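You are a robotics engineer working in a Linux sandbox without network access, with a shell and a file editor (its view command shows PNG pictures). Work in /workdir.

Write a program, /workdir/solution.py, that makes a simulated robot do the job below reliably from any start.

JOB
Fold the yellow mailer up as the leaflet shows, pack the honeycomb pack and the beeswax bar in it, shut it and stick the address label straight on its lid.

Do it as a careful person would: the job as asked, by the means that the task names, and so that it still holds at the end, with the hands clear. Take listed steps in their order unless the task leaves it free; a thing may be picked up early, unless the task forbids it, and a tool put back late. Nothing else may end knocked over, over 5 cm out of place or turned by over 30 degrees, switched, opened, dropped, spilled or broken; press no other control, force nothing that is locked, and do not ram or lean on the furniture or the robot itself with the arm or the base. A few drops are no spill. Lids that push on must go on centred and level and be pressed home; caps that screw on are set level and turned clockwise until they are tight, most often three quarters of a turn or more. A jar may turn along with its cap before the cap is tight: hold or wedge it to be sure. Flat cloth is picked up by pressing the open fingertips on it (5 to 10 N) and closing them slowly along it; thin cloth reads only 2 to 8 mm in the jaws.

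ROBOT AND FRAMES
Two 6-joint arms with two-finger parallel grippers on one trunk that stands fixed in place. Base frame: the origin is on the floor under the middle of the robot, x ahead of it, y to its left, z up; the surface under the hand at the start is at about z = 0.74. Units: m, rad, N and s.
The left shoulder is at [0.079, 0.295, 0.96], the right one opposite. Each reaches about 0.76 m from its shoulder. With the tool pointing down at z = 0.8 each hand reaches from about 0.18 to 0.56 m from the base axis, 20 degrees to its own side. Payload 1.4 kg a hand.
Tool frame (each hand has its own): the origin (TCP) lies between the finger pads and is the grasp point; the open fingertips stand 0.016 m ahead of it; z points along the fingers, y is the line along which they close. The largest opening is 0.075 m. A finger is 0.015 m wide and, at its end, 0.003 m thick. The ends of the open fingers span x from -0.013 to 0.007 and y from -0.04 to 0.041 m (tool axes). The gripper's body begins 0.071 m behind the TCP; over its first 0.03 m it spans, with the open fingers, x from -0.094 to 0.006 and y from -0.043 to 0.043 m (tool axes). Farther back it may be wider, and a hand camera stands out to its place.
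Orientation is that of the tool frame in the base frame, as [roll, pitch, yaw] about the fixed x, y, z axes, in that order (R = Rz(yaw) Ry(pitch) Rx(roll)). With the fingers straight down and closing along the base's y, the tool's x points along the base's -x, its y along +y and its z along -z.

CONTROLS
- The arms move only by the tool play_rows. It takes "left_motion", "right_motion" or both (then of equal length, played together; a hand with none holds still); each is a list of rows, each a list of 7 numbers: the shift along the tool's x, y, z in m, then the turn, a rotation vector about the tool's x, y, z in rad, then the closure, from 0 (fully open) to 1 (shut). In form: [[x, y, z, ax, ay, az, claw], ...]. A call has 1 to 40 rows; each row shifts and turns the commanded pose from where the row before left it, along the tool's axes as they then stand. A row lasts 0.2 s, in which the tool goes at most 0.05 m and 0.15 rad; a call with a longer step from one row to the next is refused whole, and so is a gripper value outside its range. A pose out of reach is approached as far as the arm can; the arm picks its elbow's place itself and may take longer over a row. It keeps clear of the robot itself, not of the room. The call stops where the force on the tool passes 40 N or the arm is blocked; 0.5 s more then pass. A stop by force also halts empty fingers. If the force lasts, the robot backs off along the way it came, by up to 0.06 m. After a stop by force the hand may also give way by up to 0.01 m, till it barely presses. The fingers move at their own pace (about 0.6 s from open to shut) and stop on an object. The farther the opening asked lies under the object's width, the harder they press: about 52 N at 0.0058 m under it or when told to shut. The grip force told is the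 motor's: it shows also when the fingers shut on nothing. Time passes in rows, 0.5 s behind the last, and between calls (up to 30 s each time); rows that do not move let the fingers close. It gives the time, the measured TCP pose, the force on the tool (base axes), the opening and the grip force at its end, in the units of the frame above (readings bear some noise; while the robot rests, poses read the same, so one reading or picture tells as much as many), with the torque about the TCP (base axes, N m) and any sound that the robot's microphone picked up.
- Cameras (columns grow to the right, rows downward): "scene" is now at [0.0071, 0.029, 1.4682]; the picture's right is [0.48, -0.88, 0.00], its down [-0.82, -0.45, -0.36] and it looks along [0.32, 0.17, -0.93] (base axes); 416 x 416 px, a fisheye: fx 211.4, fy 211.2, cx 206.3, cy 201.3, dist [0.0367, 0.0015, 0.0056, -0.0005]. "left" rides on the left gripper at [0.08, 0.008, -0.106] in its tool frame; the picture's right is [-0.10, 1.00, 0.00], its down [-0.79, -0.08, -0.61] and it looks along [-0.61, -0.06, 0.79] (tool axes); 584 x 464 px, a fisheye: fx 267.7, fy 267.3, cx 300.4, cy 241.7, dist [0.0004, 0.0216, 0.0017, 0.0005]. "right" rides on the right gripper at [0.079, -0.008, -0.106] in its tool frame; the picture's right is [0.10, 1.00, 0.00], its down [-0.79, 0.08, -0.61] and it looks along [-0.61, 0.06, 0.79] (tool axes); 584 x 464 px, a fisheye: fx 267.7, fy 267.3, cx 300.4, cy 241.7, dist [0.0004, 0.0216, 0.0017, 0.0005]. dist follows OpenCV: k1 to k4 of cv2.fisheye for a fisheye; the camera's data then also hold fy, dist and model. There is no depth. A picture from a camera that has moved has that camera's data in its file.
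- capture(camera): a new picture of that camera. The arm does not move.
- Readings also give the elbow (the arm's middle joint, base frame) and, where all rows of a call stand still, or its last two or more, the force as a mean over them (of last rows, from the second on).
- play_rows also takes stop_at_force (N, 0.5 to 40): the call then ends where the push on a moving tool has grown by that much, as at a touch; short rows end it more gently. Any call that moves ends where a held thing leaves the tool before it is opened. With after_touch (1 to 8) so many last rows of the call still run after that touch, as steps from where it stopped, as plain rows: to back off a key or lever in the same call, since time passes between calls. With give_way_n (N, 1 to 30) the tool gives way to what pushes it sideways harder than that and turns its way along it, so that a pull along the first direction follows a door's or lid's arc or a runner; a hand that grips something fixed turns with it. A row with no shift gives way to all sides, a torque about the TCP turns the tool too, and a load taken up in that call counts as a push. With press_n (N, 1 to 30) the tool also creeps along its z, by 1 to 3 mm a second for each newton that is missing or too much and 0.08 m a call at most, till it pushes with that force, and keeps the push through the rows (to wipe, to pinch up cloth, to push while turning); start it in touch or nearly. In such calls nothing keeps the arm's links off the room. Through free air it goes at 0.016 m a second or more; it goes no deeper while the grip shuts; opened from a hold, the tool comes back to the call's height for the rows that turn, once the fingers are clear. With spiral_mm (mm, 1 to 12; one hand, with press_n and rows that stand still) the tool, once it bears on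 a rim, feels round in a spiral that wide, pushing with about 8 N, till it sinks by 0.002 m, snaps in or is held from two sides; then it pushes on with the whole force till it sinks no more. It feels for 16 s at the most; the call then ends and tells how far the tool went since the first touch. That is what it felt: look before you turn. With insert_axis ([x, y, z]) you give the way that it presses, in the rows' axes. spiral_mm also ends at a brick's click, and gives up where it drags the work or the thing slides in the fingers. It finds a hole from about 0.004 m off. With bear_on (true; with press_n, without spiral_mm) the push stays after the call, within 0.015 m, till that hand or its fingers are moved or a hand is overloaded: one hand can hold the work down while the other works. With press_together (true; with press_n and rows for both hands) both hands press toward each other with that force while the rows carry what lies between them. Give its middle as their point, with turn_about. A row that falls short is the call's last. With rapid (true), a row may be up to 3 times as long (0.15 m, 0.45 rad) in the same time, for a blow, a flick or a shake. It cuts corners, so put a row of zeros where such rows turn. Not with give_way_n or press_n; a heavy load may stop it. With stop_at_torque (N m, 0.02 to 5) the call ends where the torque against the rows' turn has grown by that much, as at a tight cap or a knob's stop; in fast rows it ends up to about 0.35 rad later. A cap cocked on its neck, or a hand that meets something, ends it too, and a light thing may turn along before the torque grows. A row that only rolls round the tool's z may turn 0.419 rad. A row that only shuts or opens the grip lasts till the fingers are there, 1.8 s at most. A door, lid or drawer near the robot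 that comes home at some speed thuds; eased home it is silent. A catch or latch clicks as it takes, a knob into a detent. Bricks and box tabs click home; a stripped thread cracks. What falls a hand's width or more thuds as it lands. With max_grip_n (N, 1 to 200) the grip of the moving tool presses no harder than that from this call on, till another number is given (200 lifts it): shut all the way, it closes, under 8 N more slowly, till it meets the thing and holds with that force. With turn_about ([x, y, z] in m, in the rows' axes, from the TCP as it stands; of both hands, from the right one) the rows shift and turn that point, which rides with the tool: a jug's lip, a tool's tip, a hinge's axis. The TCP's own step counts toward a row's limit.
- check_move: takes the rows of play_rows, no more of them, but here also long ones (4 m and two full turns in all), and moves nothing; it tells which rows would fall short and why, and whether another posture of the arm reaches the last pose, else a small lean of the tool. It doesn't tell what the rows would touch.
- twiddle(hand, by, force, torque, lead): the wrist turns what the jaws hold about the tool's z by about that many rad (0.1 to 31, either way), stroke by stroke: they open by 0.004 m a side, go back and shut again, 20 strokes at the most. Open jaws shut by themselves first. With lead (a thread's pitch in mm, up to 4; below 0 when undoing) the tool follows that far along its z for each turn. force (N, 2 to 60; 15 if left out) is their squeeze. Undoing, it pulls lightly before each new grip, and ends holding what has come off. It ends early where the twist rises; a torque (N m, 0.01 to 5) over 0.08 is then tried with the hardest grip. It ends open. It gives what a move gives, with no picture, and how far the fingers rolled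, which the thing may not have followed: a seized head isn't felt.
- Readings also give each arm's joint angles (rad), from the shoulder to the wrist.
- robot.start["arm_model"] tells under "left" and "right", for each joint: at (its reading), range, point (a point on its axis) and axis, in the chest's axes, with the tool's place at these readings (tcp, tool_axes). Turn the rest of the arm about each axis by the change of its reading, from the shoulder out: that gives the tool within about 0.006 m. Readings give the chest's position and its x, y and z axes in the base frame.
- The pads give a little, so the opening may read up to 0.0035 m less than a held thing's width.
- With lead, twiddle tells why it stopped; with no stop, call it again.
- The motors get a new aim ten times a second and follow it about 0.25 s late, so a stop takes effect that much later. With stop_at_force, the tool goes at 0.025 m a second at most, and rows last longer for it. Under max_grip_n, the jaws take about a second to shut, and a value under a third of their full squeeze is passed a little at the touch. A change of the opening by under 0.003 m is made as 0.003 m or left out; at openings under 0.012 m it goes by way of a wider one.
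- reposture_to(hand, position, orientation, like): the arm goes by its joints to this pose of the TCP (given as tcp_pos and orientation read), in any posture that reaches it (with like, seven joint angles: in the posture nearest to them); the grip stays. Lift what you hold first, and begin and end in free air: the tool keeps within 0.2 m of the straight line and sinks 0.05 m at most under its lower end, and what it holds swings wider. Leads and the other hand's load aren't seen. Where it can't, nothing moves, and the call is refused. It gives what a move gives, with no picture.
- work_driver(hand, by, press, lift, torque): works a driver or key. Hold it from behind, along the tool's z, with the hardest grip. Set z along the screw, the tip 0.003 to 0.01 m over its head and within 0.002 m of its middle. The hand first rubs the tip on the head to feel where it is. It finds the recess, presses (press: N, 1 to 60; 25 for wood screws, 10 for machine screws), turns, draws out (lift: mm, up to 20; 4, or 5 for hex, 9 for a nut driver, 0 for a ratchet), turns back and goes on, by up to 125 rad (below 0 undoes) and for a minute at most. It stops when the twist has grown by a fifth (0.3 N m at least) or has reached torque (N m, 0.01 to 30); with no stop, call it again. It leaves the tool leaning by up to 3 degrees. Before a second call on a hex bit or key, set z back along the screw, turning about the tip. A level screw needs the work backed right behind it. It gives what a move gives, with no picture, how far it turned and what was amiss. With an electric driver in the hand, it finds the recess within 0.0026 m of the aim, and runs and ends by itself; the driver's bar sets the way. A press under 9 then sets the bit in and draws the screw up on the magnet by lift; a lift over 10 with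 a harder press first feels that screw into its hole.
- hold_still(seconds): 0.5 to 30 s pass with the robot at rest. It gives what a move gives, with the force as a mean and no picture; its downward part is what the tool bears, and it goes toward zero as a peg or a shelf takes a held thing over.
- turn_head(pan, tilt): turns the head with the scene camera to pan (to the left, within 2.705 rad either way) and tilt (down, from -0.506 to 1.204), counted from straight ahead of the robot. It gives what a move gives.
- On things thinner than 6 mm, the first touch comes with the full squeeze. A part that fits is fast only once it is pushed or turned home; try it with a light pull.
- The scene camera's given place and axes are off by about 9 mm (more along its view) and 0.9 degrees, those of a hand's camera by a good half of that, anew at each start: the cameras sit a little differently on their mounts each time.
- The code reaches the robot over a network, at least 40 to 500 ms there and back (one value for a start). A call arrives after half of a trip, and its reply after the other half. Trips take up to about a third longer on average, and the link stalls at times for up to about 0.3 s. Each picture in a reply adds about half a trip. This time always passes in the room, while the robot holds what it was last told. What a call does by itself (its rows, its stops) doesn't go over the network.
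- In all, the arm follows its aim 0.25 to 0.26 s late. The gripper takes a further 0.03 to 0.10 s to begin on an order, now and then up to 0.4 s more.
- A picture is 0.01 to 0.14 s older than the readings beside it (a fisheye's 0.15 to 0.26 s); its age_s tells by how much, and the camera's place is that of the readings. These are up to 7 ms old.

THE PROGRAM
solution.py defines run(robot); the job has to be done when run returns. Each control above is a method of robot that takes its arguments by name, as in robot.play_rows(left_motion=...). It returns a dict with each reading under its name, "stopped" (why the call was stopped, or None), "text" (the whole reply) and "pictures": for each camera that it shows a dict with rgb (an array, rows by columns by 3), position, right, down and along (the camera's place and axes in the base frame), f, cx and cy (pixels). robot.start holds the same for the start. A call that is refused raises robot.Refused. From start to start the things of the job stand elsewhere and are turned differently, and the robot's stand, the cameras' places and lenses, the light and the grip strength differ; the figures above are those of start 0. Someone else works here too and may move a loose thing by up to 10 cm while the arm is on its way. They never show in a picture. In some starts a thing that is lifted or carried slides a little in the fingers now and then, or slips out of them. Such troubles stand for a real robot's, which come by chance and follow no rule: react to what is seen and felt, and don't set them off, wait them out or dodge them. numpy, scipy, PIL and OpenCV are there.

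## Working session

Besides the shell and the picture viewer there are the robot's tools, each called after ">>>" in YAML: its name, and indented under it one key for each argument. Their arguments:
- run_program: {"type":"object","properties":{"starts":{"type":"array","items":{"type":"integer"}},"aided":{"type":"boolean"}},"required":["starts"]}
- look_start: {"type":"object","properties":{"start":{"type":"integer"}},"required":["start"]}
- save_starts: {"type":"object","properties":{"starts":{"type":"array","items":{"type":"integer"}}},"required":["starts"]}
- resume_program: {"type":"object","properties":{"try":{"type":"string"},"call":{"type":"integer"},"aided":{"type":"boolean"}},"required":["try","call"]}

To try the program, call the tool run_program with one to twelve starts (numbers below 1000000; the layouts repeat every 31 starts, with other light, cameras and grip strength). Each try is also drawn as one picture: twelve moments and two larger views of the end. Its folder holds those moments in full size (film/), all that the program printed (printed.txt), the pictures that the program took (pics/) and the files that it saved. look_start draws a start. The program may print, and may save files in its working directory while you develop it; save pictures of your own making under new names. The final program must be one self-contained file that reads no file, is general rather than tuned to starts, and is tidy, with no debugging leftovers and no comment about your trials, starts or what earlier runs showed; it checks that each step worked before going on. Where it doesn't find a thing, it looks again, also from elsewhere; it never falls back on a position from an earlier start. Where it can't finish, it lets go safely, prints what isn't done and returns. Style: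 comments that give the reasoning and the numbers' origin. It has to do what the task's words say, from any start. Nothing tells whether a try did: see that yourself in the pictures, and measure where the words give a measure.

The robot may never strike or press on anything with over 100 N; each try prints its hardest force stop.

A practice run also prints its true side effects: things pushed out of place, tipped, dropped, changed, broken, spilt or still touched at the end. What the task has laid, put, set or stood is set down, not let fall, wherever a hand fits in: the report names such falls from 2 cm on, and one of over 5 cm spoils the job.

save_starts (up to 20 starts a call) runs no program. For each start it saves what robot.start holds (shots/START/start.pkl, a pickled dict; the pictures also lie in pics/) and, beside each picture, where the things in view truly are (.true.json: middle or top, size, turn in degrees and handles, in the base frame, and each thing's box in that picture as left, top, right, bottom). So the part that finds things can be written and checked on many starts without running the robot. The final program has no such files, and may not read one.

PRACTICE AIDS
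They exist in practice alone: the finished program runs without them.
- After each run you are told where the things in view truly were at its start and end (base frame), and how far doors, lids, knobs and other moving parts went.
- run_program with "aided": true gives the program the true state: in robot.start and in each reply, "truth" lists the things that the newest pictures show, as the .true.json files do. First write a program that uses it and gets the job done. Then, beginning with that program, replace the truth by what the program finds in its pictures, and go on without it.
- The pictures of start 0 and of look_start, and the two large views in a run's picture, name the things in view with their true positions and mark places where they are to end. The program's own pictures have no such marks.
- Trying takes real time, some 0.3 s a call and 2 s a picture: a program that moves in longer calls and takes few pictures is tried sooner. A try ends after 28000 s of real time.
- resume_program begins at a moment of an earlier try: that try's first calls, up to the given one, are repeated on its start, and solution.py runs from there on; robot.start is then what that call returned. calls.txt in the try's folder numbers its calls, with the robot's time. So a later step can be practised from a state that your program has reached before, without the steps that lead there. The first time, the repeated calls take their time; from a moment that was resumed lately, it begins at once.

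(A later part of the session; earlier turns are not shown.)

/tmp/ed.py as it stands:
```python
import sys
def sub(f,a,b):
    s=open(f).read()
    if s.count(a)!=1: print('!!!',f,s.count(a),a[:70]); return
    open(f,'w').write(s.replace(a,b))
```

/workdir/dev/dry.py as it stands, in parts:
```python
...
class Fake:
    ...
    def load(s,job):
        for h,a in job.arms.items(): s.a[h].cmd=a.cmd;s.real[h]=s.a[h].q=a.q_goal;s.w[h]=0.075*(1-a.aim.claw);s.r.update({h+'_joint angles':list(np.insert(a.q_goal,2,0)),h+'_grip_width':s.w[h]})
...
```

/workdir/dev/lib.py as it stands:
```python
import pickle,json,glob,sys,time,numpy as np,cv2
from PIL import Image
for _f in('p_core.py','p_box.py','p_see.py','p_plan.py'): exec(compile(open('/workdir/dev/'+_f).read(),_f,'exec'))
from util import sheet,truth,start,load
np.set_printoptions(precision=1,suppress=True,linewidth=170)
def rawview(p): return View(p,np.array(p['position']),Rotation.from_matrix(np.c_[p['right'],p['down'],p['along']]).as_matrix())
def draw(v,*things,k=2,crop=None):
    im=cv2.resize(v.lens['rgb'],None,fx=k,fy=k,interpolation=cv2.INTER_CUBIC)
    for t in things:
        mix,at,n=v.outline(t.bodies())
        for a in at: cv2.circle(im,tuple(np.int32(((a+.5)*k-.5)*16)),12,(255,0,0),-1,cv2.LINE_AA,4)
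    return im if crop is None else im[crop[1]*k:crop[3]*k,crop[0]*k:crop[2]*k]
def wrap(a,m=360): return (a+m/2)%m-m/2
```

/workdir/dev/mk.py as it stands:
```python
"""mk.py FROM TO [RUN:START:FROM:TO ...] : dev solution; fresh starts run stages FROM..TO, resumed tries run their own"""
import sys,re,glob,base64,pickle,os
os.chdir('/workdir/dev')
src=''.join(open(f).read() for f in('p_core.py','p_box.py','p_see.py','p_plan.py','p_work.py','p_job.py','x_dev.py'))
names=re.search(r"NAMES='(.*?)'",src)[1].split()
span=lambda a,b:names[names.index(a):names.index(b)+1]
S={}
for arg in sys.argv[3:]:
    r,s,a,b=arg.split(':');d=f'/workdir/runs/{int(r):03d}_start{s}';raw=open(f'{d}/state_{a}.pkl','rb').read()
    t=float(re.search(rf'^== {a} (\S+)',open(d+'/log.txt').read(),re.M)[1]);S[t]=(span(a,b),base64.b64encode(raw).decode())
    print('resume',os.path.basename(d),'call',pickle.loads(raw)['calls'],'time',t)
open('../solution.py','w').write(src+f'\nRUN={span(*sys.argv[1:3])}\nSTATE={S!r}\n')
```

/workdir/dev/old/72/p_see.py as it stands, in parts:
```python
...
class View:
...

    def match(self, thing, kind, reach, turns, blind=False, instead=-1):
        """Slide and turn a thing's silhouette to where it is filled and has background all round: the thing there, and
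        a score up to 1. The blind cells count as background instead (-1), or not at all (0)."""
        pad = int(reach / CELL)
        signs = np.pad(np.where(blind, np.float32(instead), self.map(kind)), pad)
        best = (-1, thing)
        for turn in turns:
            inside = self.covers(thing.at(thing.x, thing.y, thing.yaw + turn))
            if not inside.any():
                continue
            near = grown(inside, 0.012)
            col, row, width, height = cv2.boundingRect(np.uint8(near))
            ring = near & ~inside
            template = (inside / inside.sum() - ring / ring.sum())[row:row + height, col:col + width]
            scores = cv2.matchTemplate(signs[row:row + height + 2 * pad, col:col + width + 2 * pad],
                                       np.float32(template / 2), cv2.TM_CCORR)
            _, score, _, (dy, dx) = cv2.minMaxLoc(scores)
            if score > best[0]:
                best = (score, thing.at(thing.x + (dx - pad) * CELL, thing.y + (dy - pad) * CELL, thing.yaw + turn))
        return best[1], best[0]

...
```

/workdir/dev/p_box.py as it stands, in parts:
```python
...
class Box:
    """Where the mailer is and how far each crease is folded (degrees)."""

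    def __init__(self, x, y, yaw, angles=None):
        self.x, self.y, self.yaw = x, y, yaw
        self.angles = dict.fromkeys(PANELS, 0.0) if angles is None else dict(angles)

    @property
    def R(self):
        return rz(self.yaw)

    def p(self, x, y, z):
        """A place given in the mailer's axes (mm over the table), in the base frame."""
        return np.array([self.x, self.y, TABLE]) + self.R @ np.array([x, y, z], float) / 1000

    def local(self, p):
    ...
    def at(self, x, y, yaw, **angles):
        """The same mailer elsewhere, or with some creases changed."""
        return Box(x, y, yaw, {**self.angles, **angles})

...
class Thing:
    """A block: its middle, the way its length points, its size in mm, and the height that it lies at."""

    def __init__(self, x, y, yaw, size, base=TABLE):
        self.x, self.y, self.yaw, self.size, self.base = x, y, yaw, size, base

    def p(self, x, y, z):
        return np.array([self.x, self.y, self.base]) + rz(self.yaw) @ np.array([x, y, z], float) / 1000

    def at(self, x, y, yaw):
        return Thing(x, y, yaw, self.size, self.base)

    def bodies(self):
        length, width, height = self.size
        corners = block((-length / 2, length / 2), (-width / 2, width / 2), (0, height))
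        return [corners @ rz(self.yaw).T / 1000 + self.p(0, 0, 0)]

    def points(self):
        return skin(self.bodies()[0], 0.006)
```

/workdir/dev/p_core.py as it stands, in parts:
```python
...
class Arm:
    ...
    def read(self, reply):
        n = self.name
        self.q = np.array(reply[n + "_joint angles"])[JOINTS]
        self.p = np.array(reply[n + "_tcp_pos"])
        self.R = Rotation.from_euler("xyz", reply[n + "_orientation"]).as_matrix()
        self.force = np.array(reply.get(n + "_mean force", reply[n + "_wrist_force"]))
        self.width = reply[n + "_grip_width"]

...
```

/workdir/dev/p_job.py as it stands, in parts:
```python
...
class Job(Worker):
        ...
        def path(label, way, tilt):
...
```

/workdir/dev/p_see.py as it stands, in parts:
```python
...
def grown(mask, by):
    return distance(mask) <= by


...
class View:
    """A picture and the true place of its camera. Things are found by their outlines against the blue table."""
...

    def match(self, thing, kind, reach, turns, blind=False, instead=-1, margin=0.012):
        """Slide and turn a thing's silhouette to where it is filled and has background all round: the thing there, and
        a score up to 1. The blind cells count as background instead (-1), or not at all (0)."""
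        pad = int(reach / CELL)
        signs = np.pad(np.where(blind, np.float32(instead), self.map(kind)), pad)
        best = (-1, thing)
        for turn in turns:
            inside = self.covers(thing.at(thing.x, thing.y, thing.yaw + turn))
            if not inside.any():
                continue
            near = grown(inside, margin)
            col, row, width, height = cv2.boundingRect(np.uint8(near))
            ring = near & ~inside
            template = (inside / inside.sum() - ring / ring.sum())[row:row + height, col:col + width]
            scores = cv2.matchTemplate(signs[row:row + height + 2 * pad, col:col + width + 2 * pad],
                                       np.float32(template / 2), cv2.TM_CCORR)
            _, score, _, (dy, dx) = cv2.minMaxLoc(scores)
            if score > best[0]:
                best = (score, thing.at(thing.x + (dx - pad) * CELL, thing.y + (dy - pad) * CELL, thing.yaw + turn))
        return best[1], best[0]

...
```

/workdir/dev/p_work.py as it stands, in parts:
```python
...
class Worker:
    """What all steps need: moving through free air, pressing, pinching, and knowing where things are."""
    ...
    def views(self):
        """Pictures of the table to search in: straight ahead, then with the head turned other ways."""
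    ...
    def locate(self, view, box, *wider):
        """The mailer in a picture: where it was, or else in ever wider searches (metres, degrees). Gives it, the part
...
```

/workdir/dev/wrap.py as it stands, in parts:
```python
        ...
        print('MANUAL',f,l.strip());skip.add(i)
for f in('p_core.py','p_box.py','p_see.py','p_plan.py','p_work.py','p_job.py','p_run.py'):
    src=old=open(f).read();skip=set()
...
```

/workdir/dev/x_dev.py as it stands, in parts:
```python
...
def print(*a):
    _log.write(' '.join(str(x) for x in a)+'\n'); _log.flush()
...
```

View /tmp/v.png

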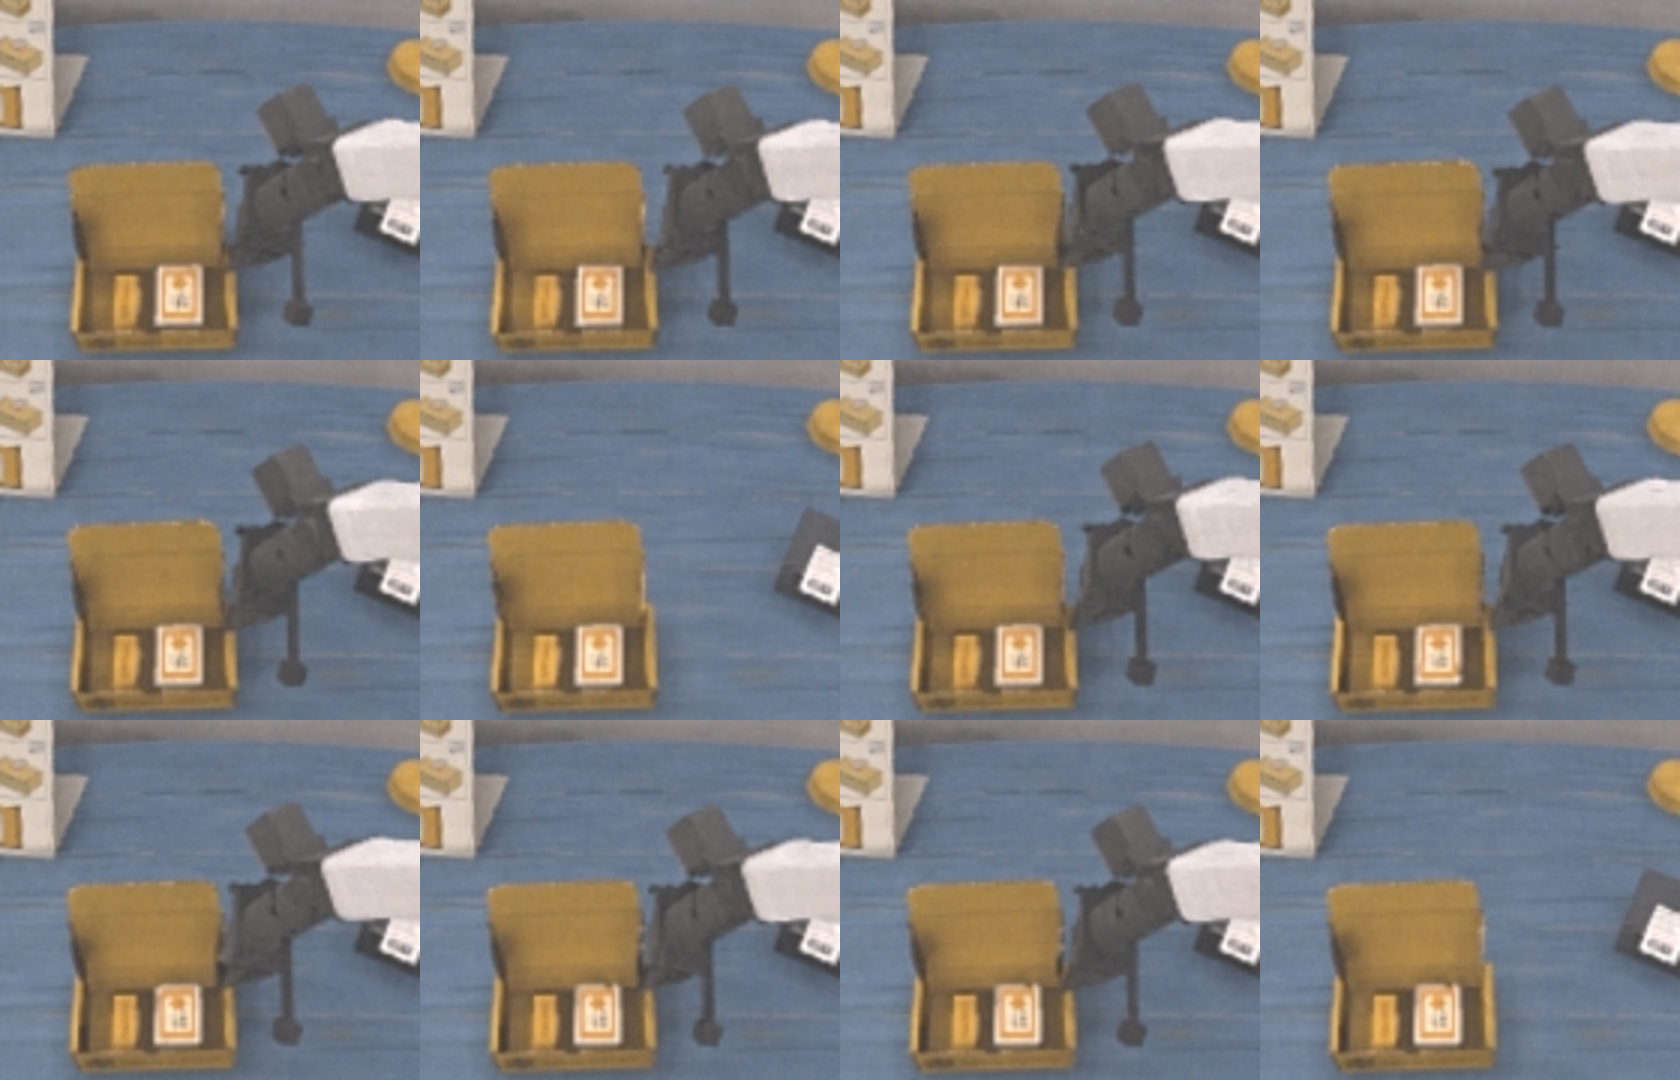

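```bash
cd /workdir/dev; python3 - <<'E'
exec(open('/tmp/ed.py').read())
sub('p_see.py','''    def match(self, thing, kind, reach, turns, blind=False, instead=-1, margin=0.012):''','''    def match(self, thing, kind, reach, turns, blind=False, instead=-1):''')
sub('p_see.py','''near = grown(inside, margin)''','''near = grown(inside, thing.margin)''')
sub('p_box.py','''    """Where the mailer is and how far each crease is folded (degrees)."""

''','''    """Where the mailer is and how far each crease is folded (degrees)."""

    # The band of background that a search expects round it. Blur, and a camera that stands 2 cm nearer than it is
    # said to, make the blank seem 1 cm wider on each side, so the band has to be much wider than that.
    margin = 0.04

''')
sub('p_box.py','''    """A block: its middle, the way its length points, its size in mm, and the height that it lies at."""

''','''    """A block: its middle, the way its length points, its size in mm, and the height that it lies at."""

    margin = 0.012

''')
E
cat t_cal.py; cat x_dev.py | sed -n 1,154p
```

```text
from lib import *
class R0:
    def __init__(s,st): s.start=st
    def capture(s,camera): return dict(pictures={camera:s.d['pic']})
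for s in (8,3,14):
    S=pickle.load(open(f'/workdir/runs/049_start{s}/survey.pkl','rb'));r=R0(S['start']);rig=Rig(r);E=Eyes(rig);T=truth(s)
    def view(d):
        r.d=d
        for h,a in rig.arms.items(): a.q=d['q'][h];a.p,a.R=d['pose'][h]
        return E.view(d['cam'])
    D=S['data'];t0=time.time();v=view(D[0])
    b,sc=v.match(Box(0.45,0,0),'yellow',0.3,range(0,360,6));b,f=v.refine(b,'yellow')
    print(s,'blank',np.array([b.x,b.y])*1000,round(b.yaw,1),round(sc,2),round(f,2),T['yellow mailer']['centre'],T['yellow mailer']['yaw'],round(time.time()-t0,1))
    E.blanks.append(b);F=[]
    for i,d in enumerate(D):
        E.sight(view(d));F.append(E.found)
        if i in(1,13): E.calibrate()
    print(np.mean(F));E.calibrate();b=E.blanks[0]
    print('  ',np.array([b.x,b.y])*1000,round(b.yaw,1),'res',E.res.std(0),np.abs(E.res).max(1),round(time.time()-t0,1))
    for h,a in rig.arms.items(): print('  ',h,np.degrees(a.err[:9]),a.err[9:12]*1000,np.degrees(a.err[12:15]),a.err[15:]*1000)
    def tips():
        o=[]
        for h,a in rig.arms.items():
            for y,pitch,lean in((0.2,0,10),(0.05,30,0),(-0.05,30,-20)):
                e=a.err;a.err=e*0;q=a.solve(np.array([0.4,-SIGN[h]*y,0.75]),tool(Y_,-X_,lean,pitch),a.q_home)[0];a.err=e
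                p,R=a.true_chain(q)[:2];o.append(E.blanks[0].local(p+R@TIP))
        return np.array(o)
    X_,Y_=np.eye(3)[:2];full=tips();al=E.sights;keep=(E.head,E.blanks,{h:a.err for h,a in rig.arms.items()})
    for part in(al[::2],al[1::2],al[::4]):
        E.sights=part;E.calibrate();print('   part',np.abs(tips()-full).max(0))
    E.head,E.blanks,er=keep;E.sights=al
    for h,a in rig.arms.items(): a.err=er[h]
    print('   full',(full-np.round(full/50)*50).ravel())
    print('   head',np.degrees(E.head[:3]),E.head[3:]*1000)
    v=view(D[-1]);b,f=v.refine(b,'yellow');tm=T['yellow mailer'];tb=Box(*tm['centre'][:2],tm['yaw']);known=[b];th=[]
    for n,kind,size,x0,base in(('beeswax bar','yellow',(75,32,20),(0.42,0.33),TABLE),('honeycomb pack','pale',(84,57,27),(0.42,0.33),TABLE),('label feeder','dark',(120,118,75),(0.45,-0.3),TABLE),('address label','white',(50,80,0.2),(0.45,-0.3),0.8155)):
        t,sc=v.match(Thing(*x0,0,size,base),kind,0.35,range(0,180,10),known if n[0]!='a' else ());t,sc2=v.match(t,kind,0.03,range(-8,9,4),known if n[0]!='a' else ());t,f=v.refine(t,kind);known.append(t)
        if n in T: print('  ',n,round(sc,2),round(sc2,2),round(f,2),(b.local(t.p(0,0,0))-tb.local(np.array(T[n]['centre'])))[:2],round(wrap(t.yaw-T[n]['yaw'],90 if 'feeder' in n else 180),1))
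    Image.fromarray(draw(v,*known,k=4,crop=(50,70,370,240))).save(f'/tmp/s{s}.png')
sheet([f'/tmp/s{s}.png' for s in(8,3)],1,'/workdir/v.png')

import time, pickle, os, base64, io, zlib, traceback
np.set_printoptions(precision=1, suppress=True, linewidth=170)
_log=open('log.txt','w')
def print(*a):
    _log.write(' '.join(str(x) for x in a)+'\n'); _log.flush()
def pname(n):
    n=n[14:]
    return {'front wall':'front','back wall':'back','tuck flap':'tuck'}.get(n) or n.replace('lid wing','wing').replace('wall top','top').replace(' wall','')
def short(n): return n if ' ' not in n else n[0].upper()+''.join(w[0] for w in n.split()[1:])
n4=1
class Dev:
    gauge=(0j,1+0j); things={}; first=0; true=None; shown={}; rec=[]; calls=0; job=None; extra=''
def read_truth(reply):
    T=reply.get('truth')
    if not T: return
    if Dev.true is None: Dev.true=Box(0,0,0)
    T=[dict(t) for t in T]
    for t in T:
        for k in('centre','pivot'):
            if k in t: c=Dev.gauge[0]+Dev.gauge[1]*complex(*t[k][:2]); t[k]=[round(float(c.real),3+(n4)),round(float(c.imag),3+n4),t[k][2]]
        if 'yaw' in t: t['yaw']=round(float(t['yaw']+np.degrees(np.angle(Dev.gauge[1]))),1)
    B=Dev.true; P=[];Q=[]
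    for t in T:
        if t['name']=='yellow mailer': B.x,B.y=t['centre'][:2]; B.yaw=t['yaw']; B.tilt=t['tilt']; P.append((0,0)); Q.append(t['centre'][:2])
        elif 'now' in t: B.angles[pname(t['name'])]=t['now']
        else:
            for n in THINGS:
                if t['name'].endswith(n) and 'centre' in t:
                    o=Dev.things.get(n); Dev.things[n]=t
                    if o and n!='label' and Dev.job and n in Dev.job.things and np.linalg.norm(np.subtract(o['centre'],t['centre']))>0.012: print('  MOVED',n,o['centre'],o['yaw'],'->',t['centre'],t['yaw'],t['tilt'])
    fr=B.frames()
    for t in T:
        if 'now' in t:
            n=pname(t['name']); R,o=fr[n]; a=PANELS[n][1]
            if n in('front','back','lid','tuck') or n.split()[1] in('outer','top','inner'): P.append((R@[*a,0]+o)[:2]/1000); Q.append(t['pivot'][:2])
    if len(P)>=4:
        P=np.array(P)@[1,1j];Q=np.array(Q)@[1,1j]; r=np.sum((Q-Q.mean())*np.conj(P-P.mean())); r/=abs(r); o=Q.mean()-r*P.mean()
        B.x,B.y,B.yaw=o.real,o.imag,np.degrees(np.angle(r))
def snap(job,q,w):
    b=Dev.true or job.box
    if b: Dev.rec.append(dict(q=q,w=w,box=(b.x,b.y,b.yaw,dict(b.angles)),tag=job.tag))
class Spy:
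    def __init__(s,r): s.r=r; s.start=r.start; s.Refused=r.Refused
    def __getattr__(s,n):
        def f(**k):
            o=getattr(s.r,n)(**k); Dev.calls+=1; read_truth(o)
            for l in o['text'].split('\n'):
                if any(w in l for w in('sound','heard','click','thud','slip','left the')): print('  >>',l[:200])
            if Dev.job and n!='capture':
                for q,w in o.get('trace',[({h:np.array(o[h+'_joint angles'])[JOINTS] for h in HANDS},{h:o[h+'_grip_width'] for h in HANDS})]): snap(Dev.job,q,w)
            return o
        return f
def show(job,tag,*hands):
    B=Dev.true
    if B is None: return
    o=[f'{len(Dev.rec)-1} {tag}']; M=job.box
    for h in hands:
        a=job.arms[h]; o.append(f"{h[0]}:{M.local(a.where())} lag{M.R.T@(a.where()-a.aim.p)*1000} F{M.R.T@a.force}"+(f" w{a.width*1000:.1f} g{job.rig.reply[h+'_finger_force']:.0f}" if job.rig.reply[h+'_finger_force']>1 else ''))
    d=M.local(B.p(0,0,0)); dy=(B.yaw-M.yaw+180)%360-180
    if np.hypot(*d[:2])>1.5 or abs(dy)>0.7: o.append(f'M({d[0]:.0f},{d[1]:.0f},{dy:.0f})')
    if getattr(B,'tilt',0): o.append(f'tilt{B.tilt}')
    for n,v in B.angles.items():
        if abs(v-Dev.shown.get(n,0))>=1.5: o.append(f'{short(n)}={v:.0f}'); Dev.shown[n]=v
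    print(*o)
def spoil(job,side):
    job.spoilt=getattr(job,'spoilt',{}); n=job.spoilt[side]=job.spoilt.get(side,0)+1
    hit=SPOIL and n<=3 and kind(job)==HANDS.index(side)
    if hit: print('Trying a spoilt lock')
    return hit
SPOIL=False
kind=lambda job:round(job.rig.robot.start['left_tcp_pos'][0]*1e4)%4
_on_ear=Job.on_ear
def on_ear(job,side,back,pitch,opening):
    if SPOIL and kind(job)==2 and back>81: back,pitch=81,pitch-(back-81)
    return _on_ear(job,side,back,pitch,opening)
Job.on_ear=on_ear
Job.spoil=spoil
Job.show=show; Job.tag=''
def misses(rig,paths):
    for hand in paths:
        a=rig.arms[hand]
        if a.miss>0.002: print("out of reach",a.name,np.round(a.aim.p*1000),round(a.miss,4),np.degrees(a.q_goal))
        a.miss=0.0
Rig.misses=misses
def planned(job,view):
    print("stations",[(round(b.x,3),round(b.y,3)) for b in job.stations.values()])
    pickle.dump(dict(lens=view.lens,p=view.p,R=view.R,box=(job.box.x,job.box.y,job.box.yaw),things={n:(t.x,t.y,t.yaw,t.size,t.base) for n,t in job.things.items()}),open('plan.pkl','wb'))
Job.planned=planned
wrap=lambda a,m=360:(a+m/2)%m-m/2
def seen(job,view,box,found,gains):
    if len(gains)>1: print('  states',np.round(np.array(gains)-gains[0]+5))
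    B=Dev.true
    if B is None: print('  look',round(box.x*1000),round(box.y*1000),round(box.yaw,1),f'found{found:.2f}'); return
    e=B.local(box.p(0,0,0)); m=job.box.local(B.p(0,0,0))
    print(f'  look ({B.x*1000:.0f},{B.y*1000:.0f},{B.yaw:.0f}) err({e[0]:.1f},{e[1]:.1f},{wrap(box.yaw-B.yaw):.1f}) found{found:.2f} moved({m[0]:.0f},{m[1]:.0f},{wrap(B.yaw-job.box.yaw):.0f})',
          *[f'{short(n)}{box.angles[n]:.0f}/{B.angles[n]:.0f}' for n in PANELS if abs(box.angles[n]-B.angles[n])>8])
    Dev.views.append(dict(tag=job.tag,lens={k:v for k,v in view.lens.items()},p=view.p,R=view.R,true=(B.x,B.y,B.yaw,dict(B.angles)),belief=(job.box.x,job.box.y,job.box.yaw,dict(job.box.angles)),q={h:(a.q,a.width) for h,a in job.arms.items()}))
def spotted(job,view,name,thing,score,found):
    t=Dev.things.get(name)
    print(f'  spot {view.source[0]} {name} ({thing.x*1000:.0f},{thing.y*1000:.0f},{thing.yaw:.0f}) score{score:.2f} found{found:.2f}',
          f"err({(thing.x-t['centre'][0])*1000:.1f},{(thing.y-t['centre'][1])*1000:.1f},{wrap(thing.yaw-t['yaw'],180):.1f})" if t else '')
def measured(job,view,bodies,held,found):
    t=Dev.things.get('label')
    print('  held',held,f'found{found:.2f}',bodies[0].mean(0)*1000,t and (t['centre'],t['yaw'],t['tilt']))
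Job.likelies=lambda job,name,a,b:name in GOODS and b[1]>a[1]-0.05 and b[1]>0.33 and print(f'  lies {name} {a[1]:.2f} {b[1]:.2f}')
Job.seen=seen;Job.spotted=spotted;Job.measured=measured;Dev.views=[]
_cal=Job.calibrate
def calibrate(job,count):
    _cal(job,count);B=Dev.true;print('  cal',len(job.eyes.sights),'res',np.sqrt(np.mean(job.eyes.res**2)).round(2),'worst',np.sqrt(np.mean(job.eyes.res**2,1)).max().round(2))
    if B:
        r=np.exp(1j*np.radians(job.box.yaw-B.yaw));o=complex(job.box.x,job.box.y)-r*complex(B.x,B.y);print('  gauge',round((job.box.x-B.x)*1000,1),round((job.box.y-B.y)*1000,1),round(wrap(job.box.yaw-B.yaw),1))
        Dev.gauge=(o+r*Dev.gauge[0],r*Dev.gauge[1]);Dev.things={};job.rig.wait(0.5)
Job.calibrate=calibrate
class Saver(pickle.Pickler):
    def persistent_id(s,o):
        if isinstance(o,Spy): return 'robot'
        if isinstance(o,type) and globals().get(o.__name__) is o and o.__module__==Job.__module__: return o.__name__
        if isinstance(o,np.ndarray) and o.ndim==3 and o.dtype==np.uint8: return 'None'
        if isinstance(o,View): return 'None'
class Loader(pickle.Unpickler):
    def persistent_load(s,n): return s.robot if n=='robot' else globals().get(n)
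def save_state(job,name):
    f=io.BytesIO(); Saver(f).dump(dict(gauge=Dev.gauge,true=Dev.true,things=Dev.things,shown=Dev.shown,job=job))
    pickle.dump(dict(calls=Dev.calls,data=zlib.compress(f.getvalue())),open(f'state_{name}.pkl','wb'))
EXPECT=dict(rbe=['right back ear'],lbe=['left back ear'],lfe=['left front ear'],rfe=['right front ear'],front=['front'],lr=['left inner'],rr=['right inner'],wings=['right wing','left wing'])
def run(robot):
    global RUN
    t0=time.time(); robot=Spy(robot)
    if STATE and robot.start['time']>0:
        RUN,st=STATE[min(STATE,key=lambda t:abs(t-robot.start['time']))]; st=pickle.loads(base64.b64decode(st)); L=Loader(io.BytesIO(zlib.decompress(st['data']))); L.robot=robot; d=L.load()
        Dev.gauge=d.get('gauge',Dev.gauge); Dev.first=Dev.calls=st['calls']; Dev.true,Dev.things,Dev.shown,job=d['true'],d['things'],d['shown'],d['job']
    else: job=Job(robot)
    Dev.job=job
    try:
        for name,(_,f) in zip(NAMES,job.steps()):
            if name not in RUN: continue
            save_state(job,name); job.tag=name; print('==',name,job.rig.reply['time'],Dev.calls,round(time.time()-t0)); f(); job.show('done')
            if Dev.true and name in EXPECT:
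                bad=[(k,Dev.true.angles[k]) for k in EXPECT[name] if Dev.true.angles[k]<70]
                if bad: print('FAILED',bad); break
        else: print('== DONE',job.rig.reply['time'],Dev.calls,round(time.time()-t0))
        save_state(job,'end')
    except Exception as e:
        print('FAILED',repr(e)); print(traceback.format_exc()[-900:] if not isinstance(e,(Unfinished,Upset)) else '')
    finally:
        pickle.dump(dict(rec=Dev.rec,err={h:a.err for h,a in job.arms.items()}),open('rec.pkl','wb')); pickle.dump(Dev.views,open('views.pkl','wb'))
NAMES='find bring rbe front lfe lbe rfe lr rr seat pack wings tuck close turn label'.split()
_put=Job.put
def put(job,name,goal,grip):
    if TRIAL and name=='pack' and goal.base==FLOOR and not hasattr(job,'tried') and round(job.rig.robot.start['left_tcp_pos'][0]*1e4)%4==0:
        job.tried=1;print('Trying a misplaced pack');goal=Thing(*job.box.p(0,4,0)[:2],goal.yaw+10,goal.size,FLOOR)
    _put(job,name,goal,grip)
Job.put=put;TRIAL=False
```

```bash
cd /workdir/dev; python3 mk.py find label; cat > /tmp/t3.py <<'E'
import sys; sys.path.insert(0,'/workdir/dev')
exec(open('/workdir/dev/lib.py').read())
exec(compile(open('/workdir/dev/p_work.py').read(),'p_work','exec'))
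rng=np.random.default_rng(int(sys.argv[1]))
res={}
for f in sorted(glob.glob('/workdir/runs/068*/views.pkl'))[int(sys.argv[1])::2]:
    V=pickle.load(open(f,'rb'))
    for d in V[::3]:
        v=View(d['lens'],d['p'],d['R']); T=Box(*d['true']); ang=d['belief'][3]
        if max(abs(ang[k]-T.angles[k]) for k in ang)>25: continue
        a=rng.uniform(0,6.28); b=Box(T.x+0.09*np.cos(a),T.y+0.09*np.sin(a),T.yaw+rng.uniform(-25,25),ang)
        for m in (0.012,0.025,0.04):
            Box.margin=m
            o,found,_=Worker.locate(None,v,b,(0.35,80 if ang['back'] else 180))
            e=np.hypot(o.x-T.x,o.y-T.y)*1000; res.setdefault((d['tag'],m),[]).append((e,abs(wrap(o.yaw-T.yaw)),found))
for tag in dict.fromkeys(k[0] for k in res):
    print(tag,len(res[tag,0.012]),' | '.join(f'{np.mean(r[:,0]):.1f} {np.max(r[:,0]):.1f} {np.max(r[:,1]):.1f} {np.min(r[:,2]):.2f}' for r in [np.array(res[tag,m]) for m in (0.012,0.025,0.04)]))
E
(timeout 550 python3 /tmp/t3.py 0 > /tmp/a0 &  timeout 550 python3 /tmp/t3.py 1 > /tmp/a1; wait); cat /tmp/a0; echo; cat /tmp/a1
```

```text
find 12 7.5 33.4 1.6 0.66 | 7.6 33.4 1.6 0.67 | 7.6 33.4 1.6 0.67
bring 21 0.9 3.5 0.7 0.57 | 0.9 3.5 0.7 0.57 | 0.9 3.4 0.8 0.57
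rbe 4 0.4 0.6 0.2 0.84 | 0.4 0.6 0.2 0.84 | 0.4 0.6 0.2 0.84
front 8 0.9 1.9 0.6 0.63 | 0.9 1.9 0.6 0.63 | 0.9 1.9 0.6 0.63
lfe 4 0.7 1.3 0.4 0.73 | 0.7 1.2 0.4 0.73 | 0.7 1.2 0.4 0.73
lbe 3 1.5 2.0 1.0 0.73 | 1.3 1.7 0.9 0.73 | 1.3 1.7 0.9 0.73
lr 10 0.9 1.8 0.7 0.71 | 0.8 1.8 0.7 0.71 | 0.8 1.8 0.7 0.71
rr 12 1.8 3.5 0.9 0.49 | 1.7 3.9 0.9 0.49 | 1.7 4.0 0.6 0.49
pack 8 2.7 4.1 0.7 0.83 | 2.8 4.4 0.7 0.83 | 2.8 4.5 0.7 0.82
wings 2 1.2 1.7 0.4 0.79 | 1.2 1.7 0.4 0.79 | 1.2 1.7 0.4 0.79
turn 2 1.6 1.9 0.6 0.81 | 1.4 1.6 0.7 0.81 | 1.4 1.6 0.7 0.81
rfe 5 0.6 0.8 0.3 0.75 | 0.6 0.9 0.3 0.75 | 0.6 0.9 0.3 0.75
seat 4 2.0 3.1 0.7 0.89 | 2.1 3.0 0.7 0.89 | 2.1 3.1 0.7 0.89
tuck 3 1.1 1.9 0.6 0.90 | 1.1 1.9 0.7 0.90 | 1.1 1.9 0.6 0.90
label 3 2.3 3.8 1.2 0.79 | 2.3 3.8 1.2 0.79 | 2.3 3.8 1.2 0.79

find 12 5.3 24.4 1.2 0.59 | 5.5 24.9 1.1 0.59 | 5.5 25.1 1.1 0.59
bring 18 1.3 2.5 0.8 0.58 | 1.3 2.5 0.8 0.58 | 1.3 2.5 0.8 0.58
front 8 0.6 1.0 0.6 0.62 | 0.6 1.0 0.6 0.62 | 0.6 1.0 0.6 0.62
lbe 5 1.1 1.4 0.3 0.77 | 1.0 1.3 0.3 0.77 | 1.0 1.3 0.3 0.77
rfe 3 0.7 0.9 0.3 0.80 | 0.7 0.9 0.3 0.80 | 0.7 0.9 0.3 0.80
lr 10 1.5 3.9 0.6 0.70 | 1.3 2.9 0.5 0.70 | 1.3 2.8 0.5 0.70
rr 11 1.7 5.5 0.8 0.61 | 1.8 5.3 0.8 0.61 | 1.7 5.3 0.8 0.61
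seat 3 0.9 1.4 0.6 0.86 | 1.1 1.6 0.7 0.86 | 1.4 1.6 0.7 0.85
pack 7 1.7 2.6 0.7 0.83 | 1.8 2.6 0.8 0.82 | 1.8 2.6 0.8 0.82
tuck 3 1.6 1.9 0.6 0.90 | 1.6 1.9 0.5 0.89 | 1.7 1.9 0.5 0.89
label 5 1.9 2.2 0.7 0.78 | 1.8 2.1 0.6 0.79 | 1.8 2.1 0.6 0.79
rbe 4 0.5 0.7 0.3 0.80 | 0.5 0.7 0.3 0.80 | 0.5 0.7 0.3 0.80
lfe 4 1.6 2.5 0.2 0.63 | 1.5 2.0 0.2 0.63 | 1.5 2.0 0.2 0.63
wings 3 1.2 1.7 0.7 0.84 | 1.3 2.1 0.6 0.84 | 1.2 2.1 0.7 0.84
turn 1 1.6 1.6 0.4 0.88 | 1.5 1.5 0.4 0.88 | 1.5 1.5 0.4 0.88
close 2 1.2 1.3 0.6 0.90 | 1.0 1.2 0.6 0.91 | 1.0 1.2 0.6 0.91
```

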